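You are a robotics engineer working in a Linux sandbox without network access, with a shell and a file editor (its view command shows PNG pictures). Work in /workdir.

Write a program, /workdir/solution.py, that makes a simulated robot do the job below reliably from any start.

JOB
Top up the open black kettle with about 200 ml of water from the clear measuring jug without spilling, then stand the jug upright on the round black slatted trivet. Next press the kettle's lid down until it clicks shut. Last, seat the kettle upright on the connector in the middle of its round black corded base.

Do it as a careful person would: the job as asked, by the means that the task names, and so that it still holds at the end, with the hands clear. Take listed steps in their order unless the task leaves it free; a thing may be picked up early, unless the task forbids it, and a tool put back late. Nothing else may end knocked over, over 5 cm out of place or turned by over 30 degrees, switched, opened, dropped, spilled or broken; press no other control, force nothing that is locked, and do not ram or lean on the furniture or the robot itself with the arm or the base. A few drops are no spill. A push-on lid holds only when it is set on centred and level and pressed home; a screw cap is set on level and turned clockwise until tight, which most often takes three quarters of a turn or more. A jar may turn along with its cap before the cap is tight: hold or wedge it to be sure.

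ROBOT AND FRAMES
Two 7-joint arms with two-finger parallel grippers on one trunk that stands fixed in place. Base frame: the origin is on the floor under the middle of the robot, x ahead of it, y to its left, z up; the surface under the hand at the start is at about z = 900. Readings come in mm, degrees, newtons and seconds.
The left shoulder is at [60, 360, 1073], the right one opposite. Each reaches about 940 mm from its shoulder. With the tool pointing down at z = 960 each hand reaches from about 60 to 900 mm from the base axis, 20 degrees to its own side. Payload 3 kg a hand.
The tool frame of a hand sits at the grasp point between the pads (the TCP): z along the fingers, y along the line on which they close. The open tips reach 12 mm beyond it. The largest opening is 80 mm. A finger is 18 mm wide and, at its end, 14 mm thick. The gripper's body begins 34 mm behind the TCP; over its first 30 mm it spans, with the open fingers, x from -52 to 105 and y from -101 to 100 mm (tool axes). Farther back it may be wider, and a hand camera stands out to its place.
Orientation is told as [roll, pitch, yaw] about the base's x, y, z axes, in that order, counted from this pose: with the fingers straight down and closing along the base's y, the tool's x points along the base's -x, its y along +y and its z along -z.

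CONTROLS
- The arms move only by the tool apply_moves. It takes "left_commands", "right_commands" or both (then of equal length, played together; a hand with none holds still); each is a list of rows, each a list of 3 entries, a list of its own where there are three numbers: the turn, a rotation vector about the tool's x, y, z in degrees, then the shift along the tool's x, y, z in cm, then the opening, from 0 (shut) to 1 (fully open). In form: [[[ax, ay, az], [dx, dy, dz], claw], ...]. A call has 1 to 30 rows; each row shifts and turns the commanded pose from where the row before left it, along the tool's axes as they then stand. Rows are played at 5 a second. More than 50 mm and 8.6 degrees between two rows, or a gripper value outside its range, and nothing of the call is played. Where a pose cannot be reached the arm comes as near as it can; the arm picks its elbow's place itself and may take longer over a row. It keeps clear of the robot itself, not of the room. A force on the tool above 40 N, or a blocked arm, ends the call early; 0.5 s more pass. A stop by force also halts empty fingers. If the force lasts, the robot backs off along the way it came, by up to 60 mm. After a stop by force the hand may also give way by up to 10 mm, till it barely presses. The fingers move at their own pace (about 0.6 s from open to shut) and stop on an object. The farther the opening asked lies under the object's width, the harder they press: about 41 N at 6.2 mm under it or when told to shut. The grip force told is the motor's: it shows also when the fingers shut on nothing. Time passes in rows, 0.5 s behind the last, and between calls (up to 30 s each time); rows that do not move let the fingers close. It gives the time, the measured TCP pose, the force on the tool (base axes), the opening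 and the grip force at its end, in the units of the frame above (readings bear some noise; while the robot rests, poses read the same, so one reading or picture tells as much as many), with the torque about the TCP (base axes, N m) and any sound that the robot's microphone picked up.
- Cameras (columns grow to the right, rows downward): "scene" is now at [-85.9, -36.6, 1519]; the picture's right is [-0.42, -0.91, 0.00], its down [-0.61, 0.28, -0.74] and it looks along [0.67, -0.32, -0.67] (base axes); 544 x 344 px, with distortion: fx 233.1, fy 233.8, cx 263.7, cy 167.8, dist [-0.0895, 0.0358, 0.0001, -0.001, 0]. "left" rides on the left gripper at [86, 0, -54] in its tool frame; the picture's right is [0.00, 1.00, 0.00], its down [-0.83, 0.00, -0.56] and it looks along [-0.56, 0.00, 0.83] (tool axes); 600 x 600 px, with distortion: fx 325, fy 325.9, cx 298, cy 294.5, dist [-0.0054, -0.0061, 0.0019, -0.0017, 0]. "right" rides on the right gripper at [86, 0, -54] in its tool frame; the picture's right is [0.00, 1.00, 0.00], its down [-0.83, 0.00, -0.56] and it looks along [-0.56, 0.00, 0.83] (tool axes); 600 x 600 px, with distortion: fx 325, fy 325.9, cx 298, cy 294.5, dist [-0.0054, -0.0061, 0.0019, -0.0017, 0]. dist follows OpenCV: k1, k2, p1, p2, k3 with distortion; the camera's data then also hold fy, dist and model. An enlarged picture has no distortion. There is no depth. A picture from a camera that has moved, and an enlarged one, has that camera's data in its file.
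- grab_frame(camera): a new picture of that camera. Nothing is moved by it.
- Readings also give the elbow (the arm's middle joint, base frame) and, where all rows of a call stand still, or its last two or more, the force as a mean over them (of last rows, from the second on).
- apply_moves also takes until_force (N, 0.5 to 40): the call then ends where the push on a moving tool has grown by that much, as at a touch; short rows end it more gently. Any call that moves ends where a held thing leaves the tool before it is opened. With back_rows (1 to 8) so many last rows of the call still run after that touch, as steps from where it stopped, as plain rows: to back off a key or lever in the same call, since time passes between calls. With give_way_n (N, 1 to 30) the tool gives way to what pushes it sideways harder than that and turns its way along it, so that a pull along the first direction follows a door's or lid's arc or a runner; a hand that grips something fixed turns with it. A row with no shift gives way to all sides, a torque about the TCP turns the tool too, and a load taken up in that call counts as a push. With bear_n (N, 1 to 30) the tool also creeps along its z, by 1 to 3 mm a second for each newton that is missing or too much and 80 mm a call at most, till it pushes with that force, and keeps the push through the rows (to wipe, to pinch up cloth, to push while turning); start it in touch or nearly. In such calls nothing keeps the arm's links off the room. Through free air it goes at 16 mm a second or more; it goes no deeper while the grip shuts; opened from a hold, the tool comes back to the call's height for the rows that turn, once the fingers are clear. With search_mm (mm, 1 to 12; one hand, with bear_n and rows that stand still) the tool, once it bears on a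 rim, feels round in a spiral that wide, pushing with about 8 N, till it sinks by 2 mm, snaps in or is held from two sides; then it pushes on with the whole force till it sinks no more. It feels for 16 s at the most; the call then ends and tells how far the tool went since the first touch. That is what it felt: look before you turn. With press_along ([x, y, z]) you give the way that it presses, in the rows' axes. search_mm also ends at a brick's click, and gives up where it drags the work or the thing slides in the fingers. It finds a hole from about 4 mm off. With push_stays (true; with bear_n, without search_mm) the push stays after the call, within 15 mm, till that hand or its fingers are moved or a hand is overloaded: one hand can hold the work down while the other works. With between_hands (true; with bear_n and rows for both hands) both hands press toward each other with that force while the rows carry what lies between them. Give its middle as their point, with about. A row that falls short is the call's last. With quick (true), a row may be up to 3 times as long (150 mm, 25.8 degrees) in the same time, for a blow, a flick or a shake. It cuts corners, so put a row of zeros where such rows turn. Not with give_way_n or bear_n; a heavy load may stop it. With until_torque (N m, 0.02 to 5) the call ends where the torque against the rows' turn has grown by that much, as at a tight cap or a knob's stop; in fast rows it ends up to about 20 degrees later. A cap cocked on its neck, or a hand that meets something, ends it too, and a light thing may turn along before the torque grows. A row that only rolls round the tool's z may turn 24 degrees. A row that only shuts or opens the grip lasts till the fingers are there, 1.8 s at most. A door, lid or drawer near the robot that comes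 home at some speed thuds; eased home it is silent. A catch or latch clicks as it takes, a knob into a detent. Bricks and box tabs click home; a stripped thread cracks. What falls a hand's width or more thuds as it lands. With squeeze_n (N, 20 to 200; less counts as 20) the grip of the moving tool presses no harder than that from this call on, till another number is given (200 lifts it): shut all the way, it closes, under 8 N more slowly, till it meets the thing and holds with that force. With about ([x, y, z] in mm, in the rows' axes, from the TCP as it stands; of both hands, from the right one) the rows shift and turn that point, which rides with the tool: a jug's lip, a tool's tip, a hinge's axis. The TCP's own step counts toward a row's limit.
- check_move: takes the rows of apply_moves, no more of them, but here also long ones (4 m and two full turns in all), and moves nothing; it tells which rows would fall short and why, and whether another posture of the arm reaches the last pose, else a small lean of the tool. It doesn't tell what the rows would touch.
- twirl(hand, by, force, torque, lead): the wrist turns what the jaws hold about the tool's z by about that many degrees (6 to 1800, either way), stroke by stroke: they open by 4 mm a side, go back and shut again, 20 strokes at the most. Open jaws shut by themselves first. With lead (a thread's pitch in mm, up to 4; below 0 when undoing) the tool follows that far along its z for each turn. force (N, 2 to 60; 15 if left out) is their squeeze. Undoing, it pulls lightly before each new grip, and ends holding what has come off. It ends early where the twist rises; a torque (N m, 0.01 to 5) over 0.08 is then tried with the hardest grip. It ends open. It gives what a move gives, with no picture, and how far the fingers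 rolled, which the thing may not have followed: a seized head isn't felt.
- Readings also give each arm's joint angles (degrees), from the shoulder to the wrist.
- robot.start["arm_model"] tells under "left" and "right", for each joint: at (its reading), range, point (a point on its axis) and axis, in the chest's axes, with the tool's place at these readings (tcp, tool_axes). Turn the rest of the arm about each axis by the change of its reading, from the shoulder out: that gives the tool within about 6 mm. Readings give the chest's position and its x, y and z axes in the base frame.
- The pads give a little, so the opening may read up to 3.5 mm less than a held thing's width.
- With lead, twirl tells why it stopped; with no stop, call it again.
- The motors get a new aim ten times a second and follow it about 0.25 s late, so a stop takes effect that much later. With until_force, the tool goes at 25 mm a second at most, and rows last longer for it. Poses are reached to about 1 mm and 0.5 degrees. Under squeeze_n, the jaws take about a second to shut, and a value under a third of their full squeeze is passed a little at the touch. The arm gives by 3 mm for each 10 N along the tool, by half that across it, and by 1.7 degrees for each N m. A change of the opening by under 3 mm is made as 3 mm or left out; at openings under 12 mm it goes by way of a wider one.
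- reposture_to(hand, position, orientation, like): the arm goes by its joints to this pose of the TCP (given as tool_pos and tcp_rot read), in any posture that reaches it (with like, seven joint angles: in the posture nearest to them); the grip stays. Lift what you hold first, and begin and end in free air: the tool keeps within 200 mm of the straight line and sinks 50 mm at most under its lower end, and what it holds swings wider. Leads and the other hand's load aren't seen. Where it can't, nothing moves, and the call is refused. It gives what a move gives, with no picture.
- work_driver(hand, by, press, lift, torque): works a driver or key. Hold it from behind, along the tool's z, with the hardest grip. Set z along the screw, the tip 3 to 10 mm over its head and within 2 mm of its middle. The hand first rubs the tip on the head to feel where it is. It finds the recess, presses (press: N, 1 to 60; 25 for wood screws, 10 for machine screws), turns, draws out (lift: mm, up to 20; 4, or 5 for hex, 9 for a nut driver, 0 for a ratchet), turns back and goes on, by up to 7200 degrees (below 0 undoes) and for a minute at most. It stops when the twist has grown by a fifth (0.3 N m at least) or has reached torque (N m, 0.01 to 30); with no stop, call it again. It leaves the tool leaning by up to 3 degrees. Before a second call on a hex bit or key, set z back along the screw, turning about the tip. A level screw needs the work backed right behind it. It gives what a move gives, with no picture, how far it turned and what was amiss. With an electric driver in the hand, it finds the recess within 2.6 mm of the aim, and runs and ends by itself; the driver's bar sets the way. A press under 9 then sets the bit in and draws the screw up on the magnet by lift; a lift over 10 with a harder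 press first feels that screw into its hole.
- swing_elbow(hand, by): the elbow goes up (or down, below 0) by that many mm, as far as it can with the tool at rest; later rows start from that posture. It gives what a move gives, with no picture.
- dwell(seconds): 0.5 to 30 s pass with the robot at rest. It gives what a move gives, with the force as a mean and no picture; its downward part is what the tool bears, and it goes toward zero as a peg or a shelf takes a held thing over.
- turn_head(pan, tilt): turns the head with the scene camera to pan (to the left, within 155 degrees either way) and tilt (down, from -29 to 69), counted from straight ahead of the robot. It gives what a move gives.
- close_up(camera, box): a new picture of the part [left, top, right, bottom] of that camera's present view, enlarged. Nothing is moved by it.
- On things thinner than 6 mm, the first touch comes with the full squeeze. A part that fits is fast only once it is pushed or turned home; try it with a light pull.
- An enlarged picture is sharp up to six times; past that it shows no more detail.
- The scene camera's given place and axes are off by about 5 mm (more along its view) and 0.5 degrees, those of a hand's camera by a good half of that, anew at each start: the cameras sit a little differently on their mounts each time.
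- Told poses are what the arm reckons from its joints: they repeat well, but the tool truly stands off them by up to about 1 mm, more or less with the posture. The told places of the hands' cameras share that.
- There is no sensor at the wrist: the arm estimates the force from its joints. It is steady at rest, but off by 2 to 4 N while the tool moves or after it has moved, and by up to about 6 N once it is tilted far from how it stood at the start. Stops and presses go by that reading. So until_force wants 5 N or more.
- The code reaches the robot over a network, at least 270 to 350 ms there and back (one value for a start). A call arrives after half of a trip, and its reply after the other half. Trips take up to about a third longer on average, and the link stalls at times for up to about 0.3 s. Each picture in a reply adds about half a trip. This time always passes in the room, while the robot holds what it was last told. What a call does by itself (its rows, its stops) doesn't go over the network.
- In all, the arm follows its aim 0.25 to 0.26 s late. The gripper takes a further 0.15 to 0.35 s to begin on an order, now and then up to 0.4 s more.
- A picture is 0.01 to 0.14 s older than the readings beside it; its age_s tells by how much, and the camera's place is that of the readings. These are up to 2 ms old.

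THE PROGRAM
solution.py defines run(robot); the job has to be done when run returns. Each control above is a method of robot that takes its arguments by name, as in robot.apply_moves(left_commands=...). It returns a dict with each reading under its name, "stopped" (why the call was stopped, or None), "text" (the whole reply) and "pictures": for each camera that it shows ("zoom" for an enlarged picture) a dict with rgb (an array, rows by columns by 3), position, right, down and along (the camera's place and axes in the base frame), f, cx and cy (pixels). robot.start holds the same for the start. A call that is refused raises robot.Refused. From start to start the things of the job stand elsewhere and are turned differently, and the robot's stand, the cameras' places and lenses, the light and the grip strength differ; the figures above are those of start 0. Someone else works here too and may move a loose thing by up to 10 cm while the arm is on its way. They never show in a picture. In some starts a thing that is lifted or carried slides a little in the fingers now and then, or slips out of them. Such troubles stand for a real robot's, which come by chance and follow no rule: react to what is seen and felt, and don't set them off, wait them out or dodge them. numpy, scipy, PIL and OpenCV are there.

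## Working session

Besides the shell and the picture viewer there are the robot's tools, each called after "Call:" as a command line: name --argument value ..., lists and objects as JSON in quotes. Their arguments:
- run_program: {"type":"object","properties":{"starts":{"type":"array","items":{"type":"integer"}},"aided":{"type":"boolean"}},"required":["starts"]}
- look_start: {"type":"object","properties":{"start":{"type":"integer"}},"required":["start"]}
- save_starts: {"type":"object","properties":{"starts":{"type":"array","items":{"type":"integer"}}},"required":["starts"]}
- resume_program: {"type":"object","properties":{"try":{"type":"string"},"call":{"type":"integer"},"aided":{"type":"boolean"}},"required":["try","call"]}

Start 0 reads:
t: 0.0
left_tool_pos: [464.4, 141.5, 1384.3]
left_tcp_rot: [0.0, 0.0, 0.0]
left_ft_force: [0.0, 0.0, 0.0]
left_ft_torque: [0.0, 0.0, 0.0]
left_grip_width: 80.1
left_grasp_force: 0.0
left_joint angles: [20.7, -9.5, 6.5, 82.1, 1.1, 107.4, 27.4]
left_elbow: [84.0, 341.0, 1398.2]
right_tool_pos: [572.2, -368.8, 1331.6]
right_tcp_rot: [0.0, 0.1, 0.0]
right_ft_force: [0.0, 0.0, 0.0]
right_ft_torque: [0.0, 0.0, 0.0]
right_grip_width: 80.1
right_grasp_force: 0.0
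right_joint angles: [0.2, -4.1, -1.1, 84.6, -0.1, 99.6, -0.9]
right_elbow: [120.0, -360.9, 1394.1]
chest position: [0.1, 0.1, 1073.0]
chest axes: [[1.0, -0.0002, 0.0], [0.0002, 1.0, 0.0], [0.0, 0.0, 1.0]]
head pan, tilt: [-25.1, 42.0]
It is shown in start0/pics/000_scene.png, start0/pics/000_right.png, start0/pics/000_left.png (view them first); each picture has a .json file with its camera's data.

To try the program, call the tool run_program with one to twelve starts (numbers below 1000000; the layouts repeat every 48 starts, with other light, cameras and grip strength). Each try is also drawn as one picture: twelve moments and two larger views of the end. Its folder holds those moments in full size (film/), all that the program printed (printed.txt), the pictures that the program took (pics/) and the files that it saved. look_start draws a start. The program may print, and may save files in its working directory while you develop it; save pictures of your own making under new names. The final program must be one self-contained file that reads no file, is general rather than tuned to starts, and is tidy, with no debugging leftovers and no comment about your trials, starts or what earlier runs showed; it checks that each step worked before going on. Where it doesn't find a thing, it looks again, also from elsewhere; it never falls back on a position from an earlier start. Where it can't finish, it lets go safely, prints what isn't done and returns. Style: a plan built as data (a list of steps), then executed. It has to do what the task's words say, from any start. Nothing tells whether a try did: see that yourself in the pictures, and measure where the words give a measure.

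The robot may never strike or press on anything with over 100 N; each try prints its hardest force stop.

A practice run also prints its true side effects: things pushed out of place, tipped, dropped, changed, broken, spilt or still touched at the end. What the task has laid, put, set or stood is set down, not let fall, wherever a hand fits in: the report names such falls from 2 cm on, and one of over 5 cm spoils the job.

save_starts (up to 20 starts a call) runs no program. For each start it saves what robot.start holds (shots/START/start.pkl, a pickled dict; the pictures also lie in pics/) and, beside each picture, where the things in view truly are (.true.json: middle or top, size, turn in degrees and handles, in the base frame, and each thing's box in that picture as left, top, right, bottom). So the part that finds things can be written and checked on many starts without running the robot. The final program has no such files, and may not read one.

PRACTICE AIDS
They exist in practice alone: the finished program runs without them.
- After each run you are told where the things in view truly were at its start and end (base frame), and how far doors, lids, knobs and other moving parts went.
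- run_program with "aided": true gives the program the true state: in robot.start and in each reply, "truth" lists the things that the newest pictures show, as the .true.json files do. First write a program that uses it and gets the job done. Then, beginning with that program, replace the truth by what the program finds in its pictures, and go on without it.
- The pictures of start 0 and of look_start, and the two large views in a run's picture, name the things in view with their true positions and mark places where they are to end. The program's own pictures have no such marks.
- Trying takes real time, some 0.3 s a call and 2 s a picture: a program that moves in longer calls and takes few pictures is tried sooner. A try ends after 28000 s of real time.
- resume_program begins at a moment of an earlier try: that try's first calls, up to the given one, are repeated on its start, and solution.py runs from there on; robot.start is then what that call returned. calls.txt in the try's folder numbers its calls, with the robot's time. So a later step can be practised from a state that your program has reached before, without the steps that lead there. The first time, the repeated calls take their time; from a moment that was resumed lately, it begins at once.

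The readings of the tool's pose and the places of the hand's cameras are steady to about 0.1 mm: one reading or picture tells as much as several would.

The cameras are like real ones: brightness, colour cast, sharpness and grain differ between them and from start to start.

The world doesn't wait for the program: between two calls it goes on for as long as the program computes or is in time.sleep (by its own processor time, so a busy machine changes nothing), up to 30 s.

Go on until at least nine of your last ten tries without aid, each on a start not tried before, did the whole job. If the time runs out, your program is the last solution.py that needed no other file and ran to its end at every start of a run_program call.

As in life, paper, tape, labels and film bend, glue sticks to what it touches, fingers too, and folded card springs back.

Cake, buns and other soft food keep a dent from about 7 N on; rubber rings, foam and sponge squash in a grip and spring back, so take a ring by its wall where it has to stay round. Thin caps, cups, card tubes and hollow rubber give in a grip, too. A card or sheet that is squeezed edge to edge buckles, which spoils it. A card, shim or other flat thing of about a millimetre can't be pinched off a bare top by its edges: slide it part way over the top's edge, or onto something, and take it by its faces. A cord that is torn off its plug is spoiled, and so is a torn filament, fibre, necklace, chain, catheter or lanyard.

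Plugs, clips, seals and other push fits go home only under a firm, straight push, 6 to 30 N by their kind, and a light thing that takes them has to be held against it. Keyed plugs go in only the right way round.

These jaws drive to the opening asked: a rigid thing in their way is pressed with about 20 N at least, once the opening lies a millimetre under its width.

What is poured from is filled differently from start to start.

```bash
cd /workdir; ls -laR . | head -50; for f in start0/pics/*.json; do echo $f; cat $f; echo; done; nproc; free -g; python3 --version
```

```text
.:
total 16
drwxr-xr-x  4 agent agent 4096 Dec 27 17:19 .
drwxr-xr-x 22 root  root  4096 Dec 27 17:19 ..
drwxr-xr-x  2 agent agent 4096 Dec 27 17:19 pics
drwxr-xr-x  3 agent agent 4096 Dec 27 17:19 start0

./pics:
total 8
drwxr-xr-x 2 agent agent 4096 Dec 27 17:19 .
drwxr-xr-x 4 agent agent 4096 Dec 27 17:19 ..

./start0:
total 12
drwxr-xr-x 3 agent agent 4096 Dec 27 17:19 .
drwxr-xr-x 4 agent agent 4096 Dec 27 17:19 ..
drwxr-xr-x 2 agent agent 4096 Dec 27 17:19 pics

./start0/pics:
total 1152
drwxr-xr-x 2 agent agent   4096 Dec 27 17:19 .
drwxr-xr-x 3 agent agent   4096 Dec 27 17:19 ..
-rw-r--r-- 1 agent agent    272 Jan  1  1970 000_left.json
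-rw-r--r-- 1 agent agent 420915 Jan  1  1970 000_left.png
-rw-r--r-- 1 agent agent    276 Jan  1  1970 000_right.json
-rw-r--r-- 1 agent agent 468150 Jan  1  1970 000_right.png
-rw-r--r-- 1 agent agent    273 Jan  1  1970 000_scene.json
-rw-r--r-- 1 agent agent 266234 Jan  1  1970 000_scene.png
start0/pics/000_left.json
{"position": [377.3, 140.3, 1438.6], "right": [-0.0, 1.0, -0.0001], "down": [0.8267, 0.0001, 0.5627], "along": [0.5627, -0.0001, -0.8267], "f": 325.0, "cx": 298.0, "cy": 294.5, "fy": 325.9, "dist": [-0.0054, -0.0061, 0.0019, -0.0017, 0], "model": "radial", "age_s": 0.123}
start0/pics/000_right.json
{"position": [486.0, -368.9, 1386.6], "right": [-0.0005, 1.0, -0.0006], "down": [0.8274, 0.0007, 0.5616], "along": [0.5616, -0.0003, -0.8274], "f": 325.0, "cx": 298.0, "cy": 294.5, "fy": 325.9, "dist": [-0.0054, -0.0061, 0.0019, -0.0017, 0], "model": "radial", "age_s": 0.127}
start0/pics/000_scene.json
{"position": [-85.9, -36.6, 1519.0], "right": [-0.4246, -0.9054, 0.0], "down": [-0.606, 0.2842, -0.743], "along": [0.6727, -0.3155, -0.6693], "f": 233.1, "cx": 263.7, "cy": 167.8, "fy": 233.8, "dist": [-0.0895, 0.0358, 0.0001, -0.001, 0], "model": "radial", "age_s": 0.105}
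2
               total        used        free      shared  buff/cache   available
Mem:               3           0           3           0           0           3
Swap:              0           0           0
Python 3.13.15
```

View /workdir/start0/pics/000_scene.png

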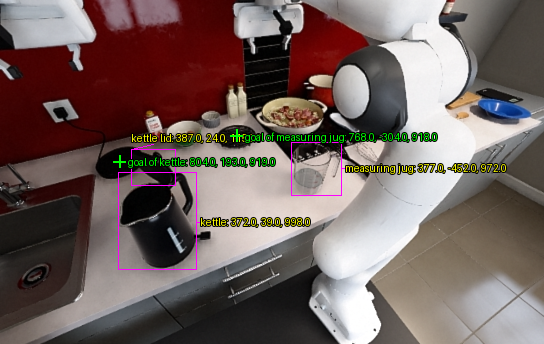

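View /workdir/start0/pics/000_right.png

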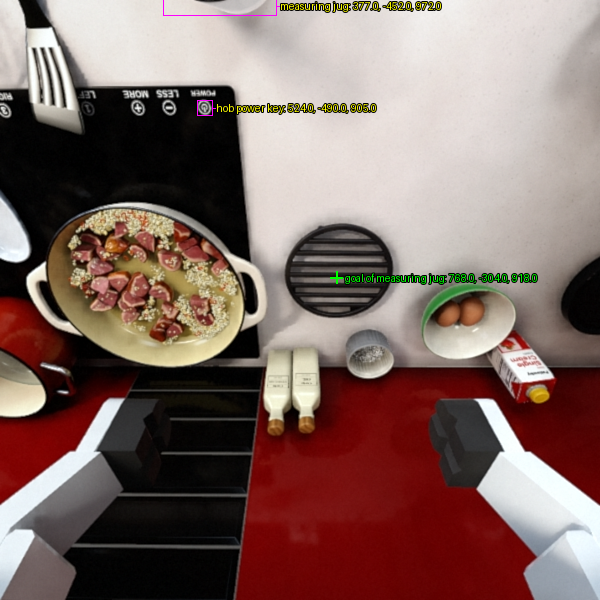

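View /workdir/start0/pics/000_left.png

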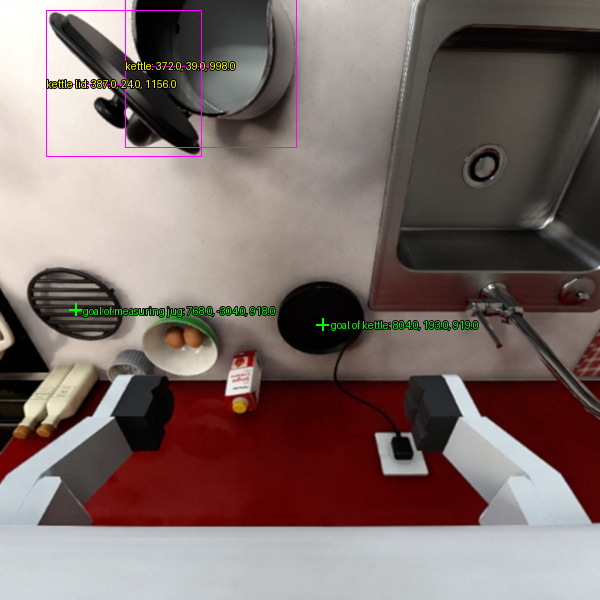

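Call:
save_starts --starts '[0,1,2,3,4,5,6,7,8,9,10,11,12,13,14,15,16,17,18,19]'

```text
shots/0: start.pkl, pics/000_scene.true.json, pics/000_right.true.json, pics/000_left.true.json
shots/1: start.pkl, pics/000_scene.true.json, pics/000_right.true.json, pics/000_left.true.json
shots/2: start.pkl, pics/000_scene.true.json, pics/000_right.true.json, pics/000_left.true.json
shots/3: start.pkl, pics/000_scene.true.json, pics/000_right.true.json, pics/000_left.true.json
shots/4: start.pkl, pics/000_scene.true.json, pics/000_right.true.json, pics/000_left.true.json
shots/5: start.pkl, pics/000_scene.true.json, pics/000_right.true.json, pics/000_left.true.json
shots/6: start.pkl, pics/000_scene.true.json, pics/000_right.true.json, pics/000_left.true.json
shots/7: start.pkl, pics/000_scene.true.json, pics/000_right.true.json, pics/000_left.true.json
shots/8: start.pkl, pics/000_scene.true.json, pics/000_right.true.json, pics/000_left.true.json
shots/9: start.pkl, pics/000_scene.true.json, pics/000_right.true.json, pics/000_left.true.json
shots/10: start.pkl, pics/000_scene.true.json, pics/000_right.true.json, pics/000_left.true.json
shots/11: start.pkl, pics/000_scene.true.json, pics/000_right.true.json, pics/000_left.true.json
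shots/12: start.pkl, pics/000_scene.true.json, pics/000_right.true.json, pics/000_left.true.json
shots/13: start.pkl, pics/000_scene.true.json, pics/000_right.true.json, pics/000_left.true.json
shots/14: start.pkl, pics/000_scene.true.json, pics/000_right.true.json, pics/000_left.true.json
shots/15: start.pkl, pics/000_scene.true.json, pics/000_right.true.json, pics/000_left.true.json
shots/16: start.pkl, pics/000_scene.true.json, pics/000_right.true.json, pics/000_left.true.json
shots/17: start.pkl, pics/000_scene.true.json, pics/000_right.true.json, pics/000_left.true.json
shots/18: start.pkl, pics/000_scene.true.json, pics/000_right.true.json, pics/000_left.true.json
start 19: the simulator could not run this start; take another
```

```bash
cd /workdir; ls shots shots/0 shots/0/pics; for f in shots/0/pics/*.true.json; do echo $f; cat $f; echo; done; python3 -c "
import pickle
s=pickle.load(open('shots/0/start.pkl','rb'))
for k,v in s.items():
    if k=='pictures':
        for c,p in v.items(): print(c,{a:(b if a!='rgb' else b.shape) for a,b in p.items()})
    else: print(k,repr(v))
"
```

```text
shots:
0
1
10
11
12
13
14
15
16
17
18
2
3
4
5
6
7
8
9

shots/0:
pics
start.pkl

shots/0/pics:
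000_left.json
000_left.png
000_left.true.json
000_right.json
000_right.png
000_right.true.json
000_scene.json
000_scene.png
000_scene.true.json
shots/0/pics/000_left.true.json
{"time_s": 0.0, "things": [{"name": "measuring jug", "centre": [377.0, -452.0, 972.0], "size": [173.0, 120.0, 145.0], "yaw": -107.0, "tilt": 0, "foot_top_z": [900.0, 1045.0], "handles": [[353.0, -529.0, 980.0]]}, {"name": "kettle", "centre": [372.0, 39.0, 998.0], "size": [219.0, 156.0, 196.0], "yaw": -48.0, "tilt": 0, "foot_top_z": [900.0, 1096.0], "handles": [[434.0, -30.0, 1013.0]], "box": [125, -17, 296, 147]}, {"name": "trivet", "top": [768.0, -304.0, 918.0], "size": [122.0, 122.0], "yaw": -91.0}, {"name": "kettle lid", "centre": [387.0, 24.0, 1156.0], "handles": [[400.0, 8.0, 1176.0]], "moves": "turns", "axis": [0.75, 0.67, 0.0], "pivot": [392.0, 17.0, 1099.0], "now": 81.8, "shut_open": [0.0, 82.0], "box": [46, 10, 201, 156]}, {"name": "kettle base", "top": [804.0, 193.0, 917.0], "size": [20.0, 20.0], "yaw": 18.0}, {"name": "hob power key", "centre": [524.0, -490.0, 905.0], "handles": [[524.0, -490.0, 907.0]], "moves": "slides", "axis": [0.0, 0.0, -1.0], "now": -0.0, "shut_open": [0.0, 2.0]}]}
shots/0/pics/000_right.true.json
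{"time_s": 0.0, "things": [{"name": "measuring jug", "centre": [377.0, -452.0, 972.0], "size": [173.0, 120.0, 145.0], "yaw": -107.0, "tilt": 0, "foot_top_z": [900.0, 1045.0], "handles": [[353.0, -529.0, 980.0]], "box": [163, -17, 276, 15]}, {"name": "kettle", "centre": [372.0, 39.0, 998.0], "size": [219.0, 156.0, 196.0], "yaw": -48.0, "tilt": 0, "foot_top_z": [900.0, 1096.0], "handles": [[434.0, -30.0, 1013.0]]}, {"name": "trivet", "top": [768.0, -304.0, 918.0], "size": [122.0, 122.0], "yaw": -91.0}, {"name": "kettle lid", "centre": [387.0, 24.0, 1156.0], "handles": [[400.0, 8.0, 1176.0]], "moves": "turns", "axis": [0.75, 0.67, 0.0], "pivot": [392.0, 17.0, 1099.0], "now": 81.8, "shut_open": [0.0, 82.0]}, {"name": "kettle base", "top": [804.0, 193.0, 917.0], "size": [20.0, 20.0], "yaw": 18.0}, {"name": "hob power key", "centre": [524.0, -490.0, 905.0], "handles": [[524.0, -490.0, 907.0]], "moves": "slides", "axis": [0.0, 0.0, -1.0], "now": -0.0, "shut_open": [0.0, 2.0], "box": [197, 100, 212, 115]}]}
shots/0/pics/000_scene.true.json
{"time_s": 0.0, "things": [{"name": "measuring jug", "centre": [377.0, -452.0, 972.0], "size": [173.0, 120.0, 145.0], "yaw": -107.0, "tilt": 0, "foot_top_z": [900.0, 1045.0], "handles": [[353.0, -529.0, 980.0]], "box": [291, 142, 341, 195]}, {"name": "kettle", "centre": [372.0, 39.0, 998.0], "size": [219.0, 156.0, 196.0], "yaw": -48.0, "tilt": 0, "foot_top_z": [900.0, 1096.0], "handles": [[434.0, -30.0, 1013.0]], "box": [118, 172, 196, 269]}, {"name": "trivet", "top": [768.0, -304.0, 918.0], "size": [122.0, 122.0], "yaw": -91.0}, {"name": "kettle lid", "centre": [387.0, 24.0, 1156.0], "handles": [[400.0, 8.0, 1176.0]], "moves": "turns", "axis": [0.75, 0.67, 0.0], "pivot": [392.0, 17.0, 1099.0], "now": 81.8, "shut_open": [0.0, 82.0], "box": [131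, 149, 175, 185]}, {"name": "kettle base", "top": [804.0, 193.0, 917.0], "size": [20.0, 20.0], "yaw": 18.0}, {"name": "hob power key", "centre": [524.0, -490.0, 905.0], "handles": [[524.0, -490.0, 907.0]], "moves": "slides", "axis": [0.0, 0.0, -1.0], "now": -0.0, "shut_open": [0.0, 2.0]}]}
stopped None
text 't: 0.0\nleft_tool_pos: [464.4, 141.5, 1384.3]\nleft_tcp_rot: [0.0, 0.0, 0.0]\nleft_ft_force: [0.0, 0.0, 0.0]\nleft_ft_torque: [0.0, 0.0, 0.0]\nleft_grip_width: 80.1\nleft_grasp_force: 0.0\nleft_joint angles: [20.7, -9.5, 6.5, 82.1, 1.1, 107.4, 27.4]\nleft_elbow: [84.0, 341.0, 1398.2]\nright_tool_pos: [572.2, -368.8, 1331.6]\nright_tcp_rot: [0.0, 0.1, 0.0]\nright_ft_force: [0.0, 0.0, 0.0]\nright_ft_torque: [0.0, 0.0, 0.0]\nright_grip_width: 80.1\nright_grasp_force: 0.0\nright_joint angles: [0.2, -4.1, -1.1, 84.6, -0.1, 99.6, -0.9]\nright_elbow: [120.0, -360.9, 1394.1]\nchest position: [0.1, 0.1, 1073.0]\nchest axes: [[1.0, -0.0002, 0.0], [0.0002, 1.0, 0.0], [0.0, 0.0, 1.0]]\nhead pan, tilt: [-25.1, 42.0]'
t 0.0
left_tool_pos [464.4, 141.5, 1384.3]
left_tcp_rot [0.0, 0.0, 0.0]
left_ft_force [0.0, 0.0, 0.0]
left_ft_torque [0.0, 0.0, 0.0]
left_grip_width 80.1
left_grasp_force 0.0
left_joint angles [20.7, -9.5, 6.5, 82.1, 1.1, 107.4, 27.4]
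left_elbow [84.0, 341.0, 1398.2]
right_tool_pos [572.2, -368.8, 1331.6]
right_tcp_rot [0.0, 0.1, 0.0]
right_ft_force [0.0, 0.0, 0.0]
right_ft_torque [0.0, 0.0, 0.0]
right_grip_width 80.1
right_grasp_force 0.0
right_joint angles [0.2, -4.1, -1.1, 84.6, -0.1, 99.6, -0.9]
right_elbow [120.0, -360.9, 1394.1]
chest position [0.1, 0.1, 1073.0]
chest axes [[1.0, -0.0002, 0.0], [0.0002, 1.0, 0.0], [0.0, 0.0, 1.0]]
head pan, tilt [-25.1, 42.0]
scene {'position': array([ -85.9,  -36.6, 1519. ]), 'right': array([-0.4246, -0.9054,  0.    ]), 'down': array([-0.606 ,  0.2842, -0.743 ]), 'along': array([ 0.6727, -0.3155, -0.6693]), 'f': 233.1, 'cx': 263.7, 'cy': 167.8, 'fy': 233.8, 'dist': array([-0.0895,  0.0358,  0.0001, -0.001 ,  0.    ]), 'model': 'radial', 'age_s': 0.105, 'rgb': (344, 544, 3)}
right {'position': array([ 486. , -368.9, 1386.6]), 'right': array([-5.e-04,  1.e+00, -6.e-04]), 'down': array([8.274e-01, 7.000e-04, 5.616e-01]), 'along': array([ 5.616e-01, -3.000e-04, -8.274e-01]), 'f': 325.0, 'cx': 298.0, 'cy': 294.5, 'fy': 325.9, 'dist': array([-0.0054, -0.0061,  0.0019, -0.0017,  0.    ]), 'model': 'radial', 'age_s': 0.127, 'rgb': (600, 600, 3)}
left {'position': array([ 377.3,  140.3, 1438.6]), 'right': array([-0.e+00,  1.e+00, -1.e-04]), 'down': array([8.267e-01, 1.000e-04, 5.627e-01]), 'along': array([ 5.627e-01, -1.000e-04, -8.267e-01]), 'f': 325.0, 'cx': 298.0, 'cy': 294.5, 'fy': 325.9, 'dist': array([-0.0054, -0.0061,  0.0019, -0.0017,  0.    ]), 'model': 'radial', 'age_s': 0.123, 'rgb': (600, 600, 3)}
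arm_model {'left': {'at': [20.73, -9.51, 6.46, 82.1, 1.14, 107.38, 27.45], 'range': [[-164.0, 164.0], [-99.0, 99.0], [-164.0, 164.0], [6.0, 174.0], [-164.0, 164.0], [-33.0, 179.0], [-209.0, 119.0]], 'point': [[60.0, 360.0, 0.0], [60.0, 360.0, 0.0], [11.2, 378.5, 311.7], [83.5, 341.2, 325.2], [386.3, 182.2, 518.4], [386.3, 182.2, 518.4], [464.3, 141.7, 411.3]], 'axis': [[0.0, 0.0, -1.0], [0.3539, 0.9353, 0.0], [0.1545, -0.0584, -0.9863], [0.4554, 0.8901, 0.0186], [-0.8472, 0.4397, -0.2981], [0.4608, 0.8875, -0.0004], [0.0009, 0.0, 1.0]], 'slides': [False, False, False, False, False, False, False], 'tcp': [464.2, 141.7, 311.3], 'tool_axes': [[-1.0, -0.0002, 0.0009], [-0.0002, 1.0, 0.0], [-0.0009, 0.0, -1.0]]}, 'right': {'at': [0.22, -4.07, -1.09, 84.55, -0.11, 99.64, -0.91], 'range': [[-164.0, 164.0], [-99.0, 99.0], [-164.0, 164.0], [6.0, 174.0], [-164.0, 164.0], [-33.0, 179.0], [-209.0, 119.0]], 'point': [[60.0, -360.0, 0.0], [60.0, -360.0, 0.0], [37.5, -360.1, 315.2], [119.8, -361.3, 321.1], [484.8, -367.1, 465.9], [484.8, -367.1, 465.9], [572.6, -368.5, 358.8]], 'axis': [[0.0, 0.0, 1.0], [-0.0038, 1.0, 0.0], [-0.0711, -0.0003, 0.9975], [0.0152, 0.9999, 0.0014], [0.9861, -0.0152, 0.1654], [0.0155, 0.9999, -0.0005], [-0.0021, -0.0004, -1.0]], 'slides': [False, False, False, False, False, False, False], 'tcp': [572.4, -368.5, 258.8], 'tool_axes': [[-1.0, -0.0004, 0.0021], [-0.0004, 1.0, -0.0004], [-0.0021, -0.0004, -1.0]]}}
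```

Call:
save_starts --starts '[19,20,21,22,23,24,25,26,27,28,29,30,31,32,33]'

```text
start 19: the simulator could not run this start; take another
shots/20: start.pkl, pics/000_scene.true.json, pics/000_right.true.json, pics/000_left.true.json
shots/21: start.pkl, pics/000_scene.true.json, pics/000_right.true.json, pics/000_left.true.json
shots/22: start.pkl, pics/000_scene.true.json, pics/000_right.true.json, pics/000_left.true.json
shots/23: start.pkl, pics/000_scene.true.json, pics/000_right.true.json, pics/000_left.true.json
shots/24: start.pkl, pics/000_scene.true.json, pics/000_right.true.json, pics/000_left.true.json
shots/25: start.pkl, pics/000_scene.true.json, pics/000_right.true.json, pics/000_left.true.json
shots/26: start.pkl, pics/000_scene.true.json, pics/000_right.true.json, pics/000_left.true.json
shots/27: start.pkl, pics/000_scene.true.json, pics/000_right.true.json, pics/000_left.true.json
shots/28: start.pkl, pics/000_scene.true.json, pics/000_right.true.json, pics/000_left.true.json
shots/29: start.pkl, pics/000_scene.true.json, pics/000_right.true.json, pics/000_left.true.json
shots/30: start.pkl, pics/000_scene.true.json, pics/000_right.true.json, pics/000_left.true.json
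shots/31: start.pkl, pics/000_scene.true.json, pics/000_right.true.json, pics/000_left.true.json
shots/32: start.pkl, pics/000_scene.true.json, pics/000_right.true.json, pics/000_left.true.json
shots/33: start.pkl, pics/000_scene.true.json, pics/000_right.true.json, pics/000_left.true.json
```

```bash
cd /workdir; cat > tab.py <<'E'
import json,glob,pickle,os
for n in sorted(int(x) for x in os.listdir('shots')):
    T={}
    for f in glob.glob(f'shots/{n}/pics/*.true.json'):
        for t in json.load(open(f))['things']: T[t['name']]=t
    s=pickle.load(open(f'shots/{n}/start.pkl','rb'))
    def g(k):
        t=T.get(k)
        if not t: return None
        return (t.get('centre',t.get('top')),t.get('yaw'),t.get('size'))
    print(n,'jug',g('measuring jug'),'ket',g('kettle'),'tri',g('trivet'),'base',g('kettle base'),'lid',T.get('kettle lid',{}).get('now'), T.get('kettle',{}).get('foot_top_z'))
    print('     ',s['left_tool_pos'],s['left_tcp_rot'],s['right_tool_pos'],s['right_tcp_rot'],s['head pan, tilt'],s['chest position'],[k for k in T if k not in('measuring jug','kettle','trivet','kettle base','kettle lid')], T.get('hob power key',{}).get('centre'))
E
python3 tab.py
```

```text
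0 jug ([377.0, -452.0, 972.0], -107.0, [173.0, 120.0, 145.0]) ket ([372.0, 39.0, 998.0], -48.0, [219.0, 156.0, 196.0]) tri ([768.0, -304.0, 918.0], -91.0, [122.0, 122.0]) base ([804.0, 193.0, 917.0], 18.0, [20.0, 20.0]) lid 81.8 [900.0, 1096.0]
      [464.4, 141.5, 1384.3] [0.0, 0.0, 0.0] [572.2, -368.8, 1331.6] [0.0, 0.1, 0.0] [-25.1, 42.0] [0.1, 0.1, 1073.0] ['hob power key'] [524.0, -490.0, 905.0]
1 jug ([404.0, -275.0, 972.0], -38.0, [173.0, 120.0, 145.0]) ket ([468.0, 178.0, 998.0], -111.0, [219.0, 156.0, 196.0]) tri ([730.0, -194.0, 918.0], -109.0, [122.0, 122.0]) base ([737.0, 219.0, 917.0], -59.0, [20.0, 20.0]) lid 81.8 [900.0, 1096.0]
      [454.9, 367.0, 1404.7] [0.0, 0.0, 0.0] [474.2, -101.5, 1368.7] [0.0, 0.0, -0.1] [-8.7, 47.4] [-0.0, -0.1, 1073.0] ['tap spout'] None
2 jug ([425.0, -373.0, 972.0], 88.0, [173.0, 120.0, 145.0]) ket ([406.0, 174.0, 998.0], -146.0, [219.0, 156.0, 196.0]) tri ([532.0, -110.0, 918.0], -74.0, [122.0, 122.0]) base ([887.0, 298.0, 917.0], -36.0, [20.0, 20.0]) lid 81.8 [900.0, 1096.0]
      [467.4, 322.8, 1354.2] [0.1, 0.0, 0.0] [452.0, -360.2, 1354.5] [0.0, -0.1, -0.1] [-4.5, 49.4] [-0.1, 0.0, 1073.0] ['tap spout'] None
3 jug ([279.0, -183.0, 972.0], 171.0, [173.0, 120.0, 145.0]) ket ([428.0, 90.0, 998.0], 43.0, [219.0, 156.0, 196.0]) tri ([657.0, -240.0, 918.0], 177.0, [122.0, 122.0]) base ([830.0, 255.0, 917.0], 140.0, [20.0, 20.0]) lid 81.8 [900.0, 1096.0]
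      [559.1, 362.7, 1330.8] [0.0, 0.0, 0.0] [498.4, -173.0, 1339.7] [0.1, -0.1, 0.0] [-6.2, 49.4] [-0.0, -0.2, 1072.9] ['tap spout', 'tap lever', 'kettle base plug'] None
4 jug ([371.0, -346.0, 972.0], -176.0, [173.0, 120.0, 145.0]) ket ([460.0, 153.0, 998.0], 69.0, [219.0, 156.0, 196.0]) tri ([611.0, -226.0, 918.0], 112.0, [122.0, 122.0]) base ([755.0, 236.0, 917.0], -106.0, [20.0, 20.0]) lid 81.8 [900.0, 1096.0]
      [443.0, 197.7, 1415.5] [0.0, 0.0, 0.0] [454.8, -168.7, 1391.2] [-0.2, 0.3, -0.1] [0.0, 46.0] [0.0, -0.1, 1072.9] [] None
5 jug ([402.0, -338.0, 972.0], -21.0, [173.0, 120.0, 145.0]) ket ([500.0, 138.0, 998.0], -63.0, [219.0, 156.0, 196.0]) tri ([703.0, -244.0, 918.0], 86.0, [122.0, 122.0]) base ([939.0, 284.0, 917.0], 93.0, [20.0, 20.0]) lid 81.8 [900.0, 1096.0]
      [433.7, 218.0, 1372.8] [0.0, 0.0, 0.0] [397.0, -103.5, 1387.8] [0.0, 0.0, 0.0] [-5.6, 44.8] [0.2, -0.0, 1073.0] [] None
6 jug ([284.0, -273.0, 972.0], 106.0, [173.0, 120.0, 145.0]) ket ([286.0, 219.0, 998.0], 122.0, [219.0, 156.0, 196.0]) tri ([550.0, -141.0, 918.0], -77.0, [122.0, 122.0]) base ([684.0, 274.0, 917.0], 5.0, [20.0, 20.0]) lid 82.0 [900.0, 1096.0]
      [391.7, 286.3, 1431.3] [0.0, 0.0, 0.0] [573.3, -359.8, 1306.2] [0.0, 0.0, 0.0] [3.0, 51.9] [0.0, -0.1, 1073.0] ['duck piece', 'hob power key', 'minus key', 'plus key'] [474.0, -390.0, 905.0]
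7 jug ([391.0, -209.0, 972.0], 122.0, [173.0, 120.0, 145.0]) ket ([450.0, 172.0, 998.0], 161.0, [219.0, 156.0, 196.0]) tri ([673.0, -143.0, 918.0], 13.0, [122.0, 122.0]) base ([766.0, 294.0, 917.0], 18.0, [20.0, 20.0]) lid 81.8 [900.0, 1096.0]
      [452.7, 320.1, 1356.5] [0.0, 0.0, 0.0] [333.6, -32.7, 1428.9] [0.1, 0.0, 0.1] [1.8, 37.7] [-0.0, -0.1, 1073.0] ['kettle switch'] None
8 jug ([403.0, -456.0, 972.0], -109.0, [173.0, 120.0, 145.0]) ket ([462.0, 95.0, 998.0], -5.0, [219.0, 156.0, 196.0]) tri ([493.0, -216.0, 918.0], 67.0, [122.0, 122.0]) base ([729.0, 237.0, 917.0], 8.0, [20.0, 20.0]) lid 81.8 [900.0, 1096.0]
      [510.4, 282.5, 1374.0] [-0.1, 0.0, -0.1] [385.7, -138.9, 1411.4] [0.1, -0.1, 0.0] [-19.7, 48.7] [0.0, 0.0, 1073.1] ['tap spout'] None
9 jug ([346.0, -298.0, 972.0], -114.0, [173.0, 120.0, 145.0]) ket ([480.0, 35.0, 998.0], -87.0, [219.0, 156.0, 196.0]) tri ([550.0, -262.0, 918.0], 88.0, [122.0, 122.0]) base ([771.0, 175.0, 917.0], 37.0, [20.0, 20.0]) lid 81.8 [900.0, 1096.0]
      [384.4, 144.6, 1418.6] [0.0, -0.1, 0.0] [423.1, -237.4, 1435.7] [0.0, -0.1, 0.0] [-18.4, 39.8] [-0.1, -0.1, 1073.0] [] None
10 jug ([370.0, -204.0, 972.0], 70.0, [173.0, 120.0, 145.0]) ket ([447.0, 61.0, 998.0], -41.0, [219.0, 156.0, 196.0]) tri ([630.0, -208.0, 918.0], 111.0, [122.0, 122.0]) base ([931.0, 264.0, 917.0], -25.0, [20.0, 20.0]) lid 81.8 [900.0, 1096.0]
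      [424.0, 235.9, 1383.6] [0.0, 0.0, 0.0] [439.4, -205.6, 1378.8] [0.1, 0.0, 0.0] [-11.7, 37.3] [-0.0, -0.1, 1073.0] [] None
11 jug ([316.0, -422.0, 972.0], 45.0, [173.0, 120.0, 145.0]) ket ([464.0, 122.0, 998.0], -67.0, [219.0, 156.0, 196.0]) tri ([740.0, -243.0, 918.0], 74.0, [122.0, 122.0]) base ([826.0, 226.0, 917.0], 47.0, [20.0, 20.0]) lid 81.8 [900.0, 1096.0]
      [486.3, 246.3, 1395.4] [0.0, 0.0, 0.0] [454.1, -171.5, 1376.0] [0.0, 0.0, 0.0] [-17.3, 46.0] [0.1, 0.0, 1072.9] ['tap spout'] None
12 jug ([311.0, -355.0, 972.0], 157.0, [173.0, 120.0, 145.0]) ket ([284.0, 119.0, 998.0], 137.0, [219.0, 156.0, 196.0]) tri ([591.0, -224.0, 918.0], -3.0, [122.0, 122.0]) base ([857.0, 291.0, 917.0], -108.0, [20.0, 20.0]) lid 81.8 [900.0, 1096.0]
      [433.9, 217.2, 1418.1] [0.0, 0.0, 0.1] [458.4, -157.6, 1374.9] [0.0, 0.0, 0.0] [-4.5, 50.0] [-0.1, 0.1, 1072.9] [] None
13 jug ([300.0, -262.0, 972.0], -59.0, [173.0, 120.0, 145.0]) ket ([371.0, 0.0, 998.0], 10.0, [219.0, 156.0, 196.0]) tri ([628.0, -174.0, 909.0], 167.0, [180.0, 180.0, 18.0]) base ([869.0, 276.0, 906.0], -115.0, [20.0, 20.0]) lid 81.8 [900.0, 1096.0]
      [389.7, 129.5, 1424.7] [0.0, 0.0, 0.0] [553.0, -256.8, 1346.1] [0.0, 0.0, 0.0] [-11.6, 48.7] [-0.1, 0.1, 1073.1] [] None
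14 jug ([398.0, -424.0, 972.0], -142.0, [173.0, 120.0, 145.0]) ket ([408.0, -64.0, 998.0], 81.0, [219.0, 156.0, 196.0]) tri ([732.0, -296.0, 918.0], -179.0, [122.0, 122.0]) base ([793.0, 154.0, 917.0], -60.0, [20.0, 20.0]) lid 81.8 [900.0, 1096.0]
      [407.1, 53.8, 1352.8] [0.0, 0.0, 0.1] [406.7, -264.4, 1377.7] [0.0, 0.0, 0.0] [-20.9, 43.3] [-0.1, -0.1, 1072.7] [] None
15 jug ([410.0, -412.0, 972.0], -61.0, [173.0, 120.0, 145.0]) ket ([462.0, 195.0, 998.0], 122.0, [219.0, 156.0, 196.0]) tri ([607.0, -146.0, 918.0], 69.0, [122.0, 122.0]) base ([945.0, 327.0, 917.0], -58.0, [20.0, 20.0]) lid 81.8 [900.0, 1096.0]
      [548.6, 296.4, 1331.7] [0.0, 0.0, -0.1] [397.9, -101.1, 1387.5] [0.0, 0.0, 0.0] [-10.1, 37.8] [-0.0, 0.0, 1073.1] ['kettle switch', 'tap spout'] None
16 jug ([392.0, -387.0, 972.0], -68.0, [173.0, 120.0, 145.0]) ket ([376.0, -44.0, 998.0], 76.0, [219.0, 156.0, 196.0]) tri ([602.0, -235.0, 918.0], -174.0, [122.0, 122.0]) base ([959.0, 291.0, 917.0], -121.0, [20.0, 20.0]) lid 81.8 [900.0, 1096.0]
      [323.1, 89.7, 1433.6] [0.1, 0.1, -0.2] [383.5, -297.2, 1425.0] [0.0, 0.1, 0.0] [-8.6, 49.3] [-0.0, 0.0, 1073.1] [] None
17 jug ([398.0, -232.0, 972.0], -120.0, [173.0, 120.0, 145.0]) ket ([341.0, 59.0, 998.0], 137.0, [219.0, 156.0, 196.0]) tri ([626.0, 5.0, 918.0], -163.0, [122.0, 122.0]) base ([868.0, 410.0, 923.0], 139.0, [20.0, 20.0]) lid 81.8 [900.0, 1096.0]
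      [483.3, 254.7, 1349.1] [0.0, 0.0, 0.0] [474.9, -99.2, 1339.0] [0.0, 0.0, 0.0] [-7.0, 44.2] [-0.0, 0.0, 1072.9] [] None
18 jug ([280.0, -281.0, 972.0], -47.0, [173.0, 120.0, 145.0]) ket ([423.0, -9.0, 998.0], 15.0, [219.0, 156.0, 196.0]) tri ([563.0, -227.0, 918.0], -86.0, [122.0, 122.0]) base ([859.0, 316.0, 917.0], -13.0, [20.0, 20.0]) lid 81.8 [900.0, 1096.0]
      [397.2, 104.5, 1400.3] [0.0, 0.0, 0.0] [423.3, -237.3, 1398.7] [0.0, 0.0, 0.0] [-6.5, 44.8] [0.1, 0.1, 1073.0] [] None
20 jug ([430.0, -353.0, 972.0], -16.0, [173.0, 120.0, 145.0]) ket ([327.0, 194.0, 998.0], -53.0, [219.0, 156.0, 196.0]) tri ([564.0, -84.0, 918.0], -107.0, [122.0, 122.0]) base ([777.0, 330.0, 920.0], -123.0, [20.0, 20.0]) lid 82.0 [900.0, 1096.0]
      [476.9, 357.5, 1354.6] [0.0, 0.1, -0.1] [452.0, -359.6, 1355.5] [0.0, -0.1, 0.0] [3.8, 43.7] [-0.2, -0.0, 1073.0] ['tap spout'] None
21 jug ([271.0, -292.0, 972.0], 63.0, [173.0, 120.0, 145.0]) ket ([431.0, 106.0, 998.0], -21.0, [219.0, 156.0, 196.0]) tri ([541.0, -161.0, 918.0], 80.0, [122.0, 122.0]) base ([846.0, 356.0, 920.0], -78.0, [20.0, 20.0]) lid 81.8 [900.0, 1096.0]
      [437.4, 208.9, 1423.0] [0.0, 0.0, -0.1] [387.6, -135.5, 1420.4] [0.1, 0.0, -0.1] [-17.7, 41.1] [-0.1, 0.1, 1073.1] [] None
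22 jug ([306.0, -474.0, 972.0], -20.0, [173.0, 120.0, 145.0]) ket ([500.0, 56.0, 998.0], 27.0, [219.0, 156.0, 196.0]) tri ([613.0, -221.0, 918.0], -166.0, [122.0, 122.0]) base ([765.0, 128.0, 917.0], -112.0, [20.0, 20.0]) lid 81.8 [900.0, 1096.0]
      [439.6, 205.2, 1395.5] [0.0, -0.1, 0.0] [482.8, -277.8, 1406.4] [0.0, 0.0, 0.0] [-12.1, 41.9] [-0.0, 0.1, 1073.0] [] None
23 jug ([422.0, -478.0, 972.0], -164.0, [173.0, 120.0, 145.0]) ket ([447.0, 31.0, 998.0], -61.0, [219.0, 156.0, 196.0]) tri ([535.0, -261.0, 918.0], -92.0, [122.0, 122.0]) base ([906.0, 220.0, 917.0], -113.0, [20.0, 20.0]) lid 81.8 [900.0, 1096.0]
      [451.8, 175.8, 1370.5] [0.0, 0.0, -0.2] [421.8, -239.8, 1353.0] [-0.1, 0.0, 0.0] [-21.3, 46.0] [0.0, 0.1, 1073.0] [] None
24 jug ([418.0, -305.0, 972.0], 8.0, [173.0, 120.0, 145.0]) ket ([465.0, 28.0, 998.0], 174.0, [219.0, 156.0, 196.0]) tri ([672.0, -192.0, 918.0], -6.0, [122.0, 122.0]) base ([958.0, 292.0, 917.0], -126.0, [20.0, 20.0]) lid 81.8 [900.0, 1096.0]
      [445.8, 191.3, 1347.3] [0.0, 0.0, 0.0] [445.0, -193.0, 1381.7] [0.0, 0.0, 0.0] [-13.0, 35.1] [-0.1, 0.0, 1073.1] ['kettle switch'] None
25 jug ([353.0, -352.0, 972.0], -26.0, [173.0, 120.0, 145.0]) ket ([398.0, 36.0, 998.0], 152.0, [219.0, 156.0, 196.0]) tri ([600.0, -190.0, 918.0], -90.0, [122.0, 122.0]) base ([891.0, 323.0, 917.0], 159.0, [20.0, 20.0]) lid 81.8 [900.0, 1096.0]
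      [427.4, 229.4, 1430.0] [0.0, 0.0, 0.0] [459.0, -157.7, 1357.2] [0.0, 0.1, -0.1] [-5.0, 39.4] [0.0, 0.0, 1073.2] [] None
26 jug ([393.0, -302.0, 972.0], 103.0, [173.0, 120.0, 145.0]) ket ([522.0, 84.0, 998.0], -75.0, [219.0, 156.0, 196.0]) tri ([661.0, -187.0, 918.0], -124.0, [122.0, 122.0]) base ([933.0, 326.0, 906.0], -45.0, [20.0, 20.0]) lid 81.8 [900.0, 1096.0]
      [448.0, 186.9, 1358.0] [-0.1, -0.2, 0.1] [465.4, -137.7, 1377.0] [0.0, 0.0, 0.0] [-0.7, 35.7] [-0.1, 0.0, 1072.9] [] None
27 jug ([522.0, -216.0, 972.0], 178.0, [173.0, 120.0, 145.0]) ket ([392.0, 129.0, 998.0], 180.0, [219.0, 156.0, 196.0]) tri ([672.0, -46.0, 918.0], -3.0, [122.0, 122.0]) base ([930.0, 391.0, 924.0], 113.0, [20.0, 20.0]) lid 81.8 [900.0, 1096.0]
      [493.3, 357.4, 1404.7] [0.0, 0.0, 0.0] [330.4, -59.3, 1425.0] [0.0, 0.0, 0.0] [11.8, 41.0] [-0.1, 0.1, 1072.7] ['tap spout'] None
28 jug ([253.0, -223.0, 972.0], 69.0, [173.0, 120.0, 145.0]) ket ([400.0, 146.0, 998.0], -154.0, [219.0, 156.0, 196.0]) tri ([561.0, -165.0, 918.0], -81.0, [122.0, 122.0]) base ([828.0, 349.0, 920.0], 117.0, [20.0, 20.0]) lid 81.8 [900.0, 1096.0]
      [434.8, 283.9, 1365.5] [0.0, 0.0, 0.0] [573.4, -360.2, 1306.4] [0.0, 0.0, 0.0] [-8.6, 46.6] [0.1, -0.1, 1073.2] ['duck piece', 'hob power key', 'minus key', 'plus key'] [474.0, -390.0, 905.0]
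29 jug ([413.0, -388.0, 972.0], -15.0, [173.0, 120.0, 145.0]) ket ([444.0, 13.0, 998.0], -43.0, [219.0, 156.0, 196.0]) tri ([715.0, -68.0, 918.0], -72.0, [122.0, 122.0]) base ([977.0, 321.0, 906.0], -40.0, [20.0, 20.0]) lid 81.8 [900.0, 1096.0]
      [458.7, 233.7, 1371.4] [0.0, 0.0, 0.0] [539.5, -185.8, 1342.4] [0.0, 0.0, 0.0] [-12.8, 46.3] [0.1, -0.1, 1072.9] [] None
30 jug ([382.0, -248.0, 972.0], 14.0, [173.0, 120.0, 145.0]) ket ([417.0, 40.0, 998.0], -1.0, [219.0, 156.0, 196.0]) tri ([638.0, -193.0, 918.0], 169.0, [122.0, 122.0]) base ([749.0, 286.0, 917.0], -127.0, [20.0, 20.0]) lid 81.8 [900.0, 1096.0]
      [484.9, 175.2, 1334.7] [0.0, 0.0, 0.0] [509.1, -251.7, 1390.8] [0.0, 0.0, 0.0] [-15.1, 45.9] [0.1, 0.0, 1073.1] [] None
31 jug ([312.0, -449.0, 972.0], -10.0, [173.0, 120.0, 145.0]) ket ([307.0, 58.0, 998.0], 99.0, [219.0, 156.0, 196.0]) tri ([559.0, -261.0, 918.0], -124.0, [122.0, 122.0]) base ([909.0, 242.0, 917.0], 41.0, [20.0, 20.0]) lid 81.8 [900.0, 1096.0]
      [394.8, 112.8, 1395.8] [0.0, 0.0, 0.0] [434.9, -213.8, 1423.1] [0.0, 0.1, 0.0] [-19.0, 47.2] [-0.2, 0.0, 1072.9] [] None
32 jug ([332.0, -204.0, 972.0], -11.0, [173.0, 120.0, 145.0]) ket ([291.0, 92.0, 998.0], 16.0, [219.0, 156.0, 196.0]) tri ([585.0, -183.0, 918.0], 11.0, [122.0, 122.0]) base ([657.0, 235.0, 917.0], -2.0, [20.0, 20.0]) lid 81.8 [900.0, 1096.0]
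      [434.9, 215.5, 1400.4] [0.0, 0.0, 0.0] [398.2, -102.5, 1411.0] [0.2, 0.0, 0.0] [-9.7, 53.7] [0.1, -0.0, 1072.9] [] None
33 jug ([247.0, -100.0, 972.0], 61.0, [173.0, 120.0, 145.0]) ket ([267.0, 204.0, 998.0], -60.0, [219.0, 156.0, 196.0]) tri ([494.0, -131.0, 918.0], -91.0, [122.0, 122.0]) base ([846.0, 293.0, 917.0], 46.0, [20.0, 20.0]) lid -0.0 [900.0, 1096.0]
      [410.8, 431.2, 1388.2] [0.0, -0.2, 0.0] [335.1, -18.8, 1405.2] [-0.1, 0.0, 0.0] [19.0, 45.7] [0.0, -0.1, 1073.0] ['tap spout'] None
```

Call:
save_starts --starts '[34,35,36,37,38,39,40,41,42,43,44,45,46,47]'

```text
shots/34: start.pkl, pics/000_scene.true.json, pics/000_right.true.json, pics/000_left.true.json
shots/35: start.pkl, pics/000_scene.true.json, pics/000_right.true.json, pics/000_left.true.json
shots/36: start.pkl, pics/000_scene.true.json, pics/000_right.true.json, pics/000_left.true.json
shots/37: start.pkl, pics/000_scene.true.json, pics/000_right.true.json, pics/000_left.true.json
shots/38: start.pkl, pics/000_scene.true.json, pics/000_right.true.json, pics/000_left.true.json
shots/39: start.pkl, pics/000_scene.true.json, pics/000_right.true.json, pics/000_left.true.json
shots/40: start.pkl, pics/000_scene.true.json, pics/000_right.true.json, pics/000_left.true.json
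shots/41: start.pkl, pics/000_scene.true.json, pics/000_right.true.json, pics/000_left.true.json
shots/42: start.pkl, pics/000_scene.true.json, pics/000_right.true.json, pics/000_left.true.json
shots/43: start.pkl, pics/000_scene.true.json, pics/000_right.true.json, pics/000_left.true.json
shots/44: start.pkl, pics/000_scene.true.json, pics/000_right.true.json, pics/000_left.true.json
shots/45: start.pkl, pics/000_scene.true.json, pics/000_right.true.json, pics/000_left.true.json
shots/46: start.pkl, pics/000_scene.true.json, pics/000_right.true.json, pics/000_left.true.json
shots/47: start.pkl, pics/000_scene.true.json, pics/000_right.true.json, pics/000_left.true.json
```

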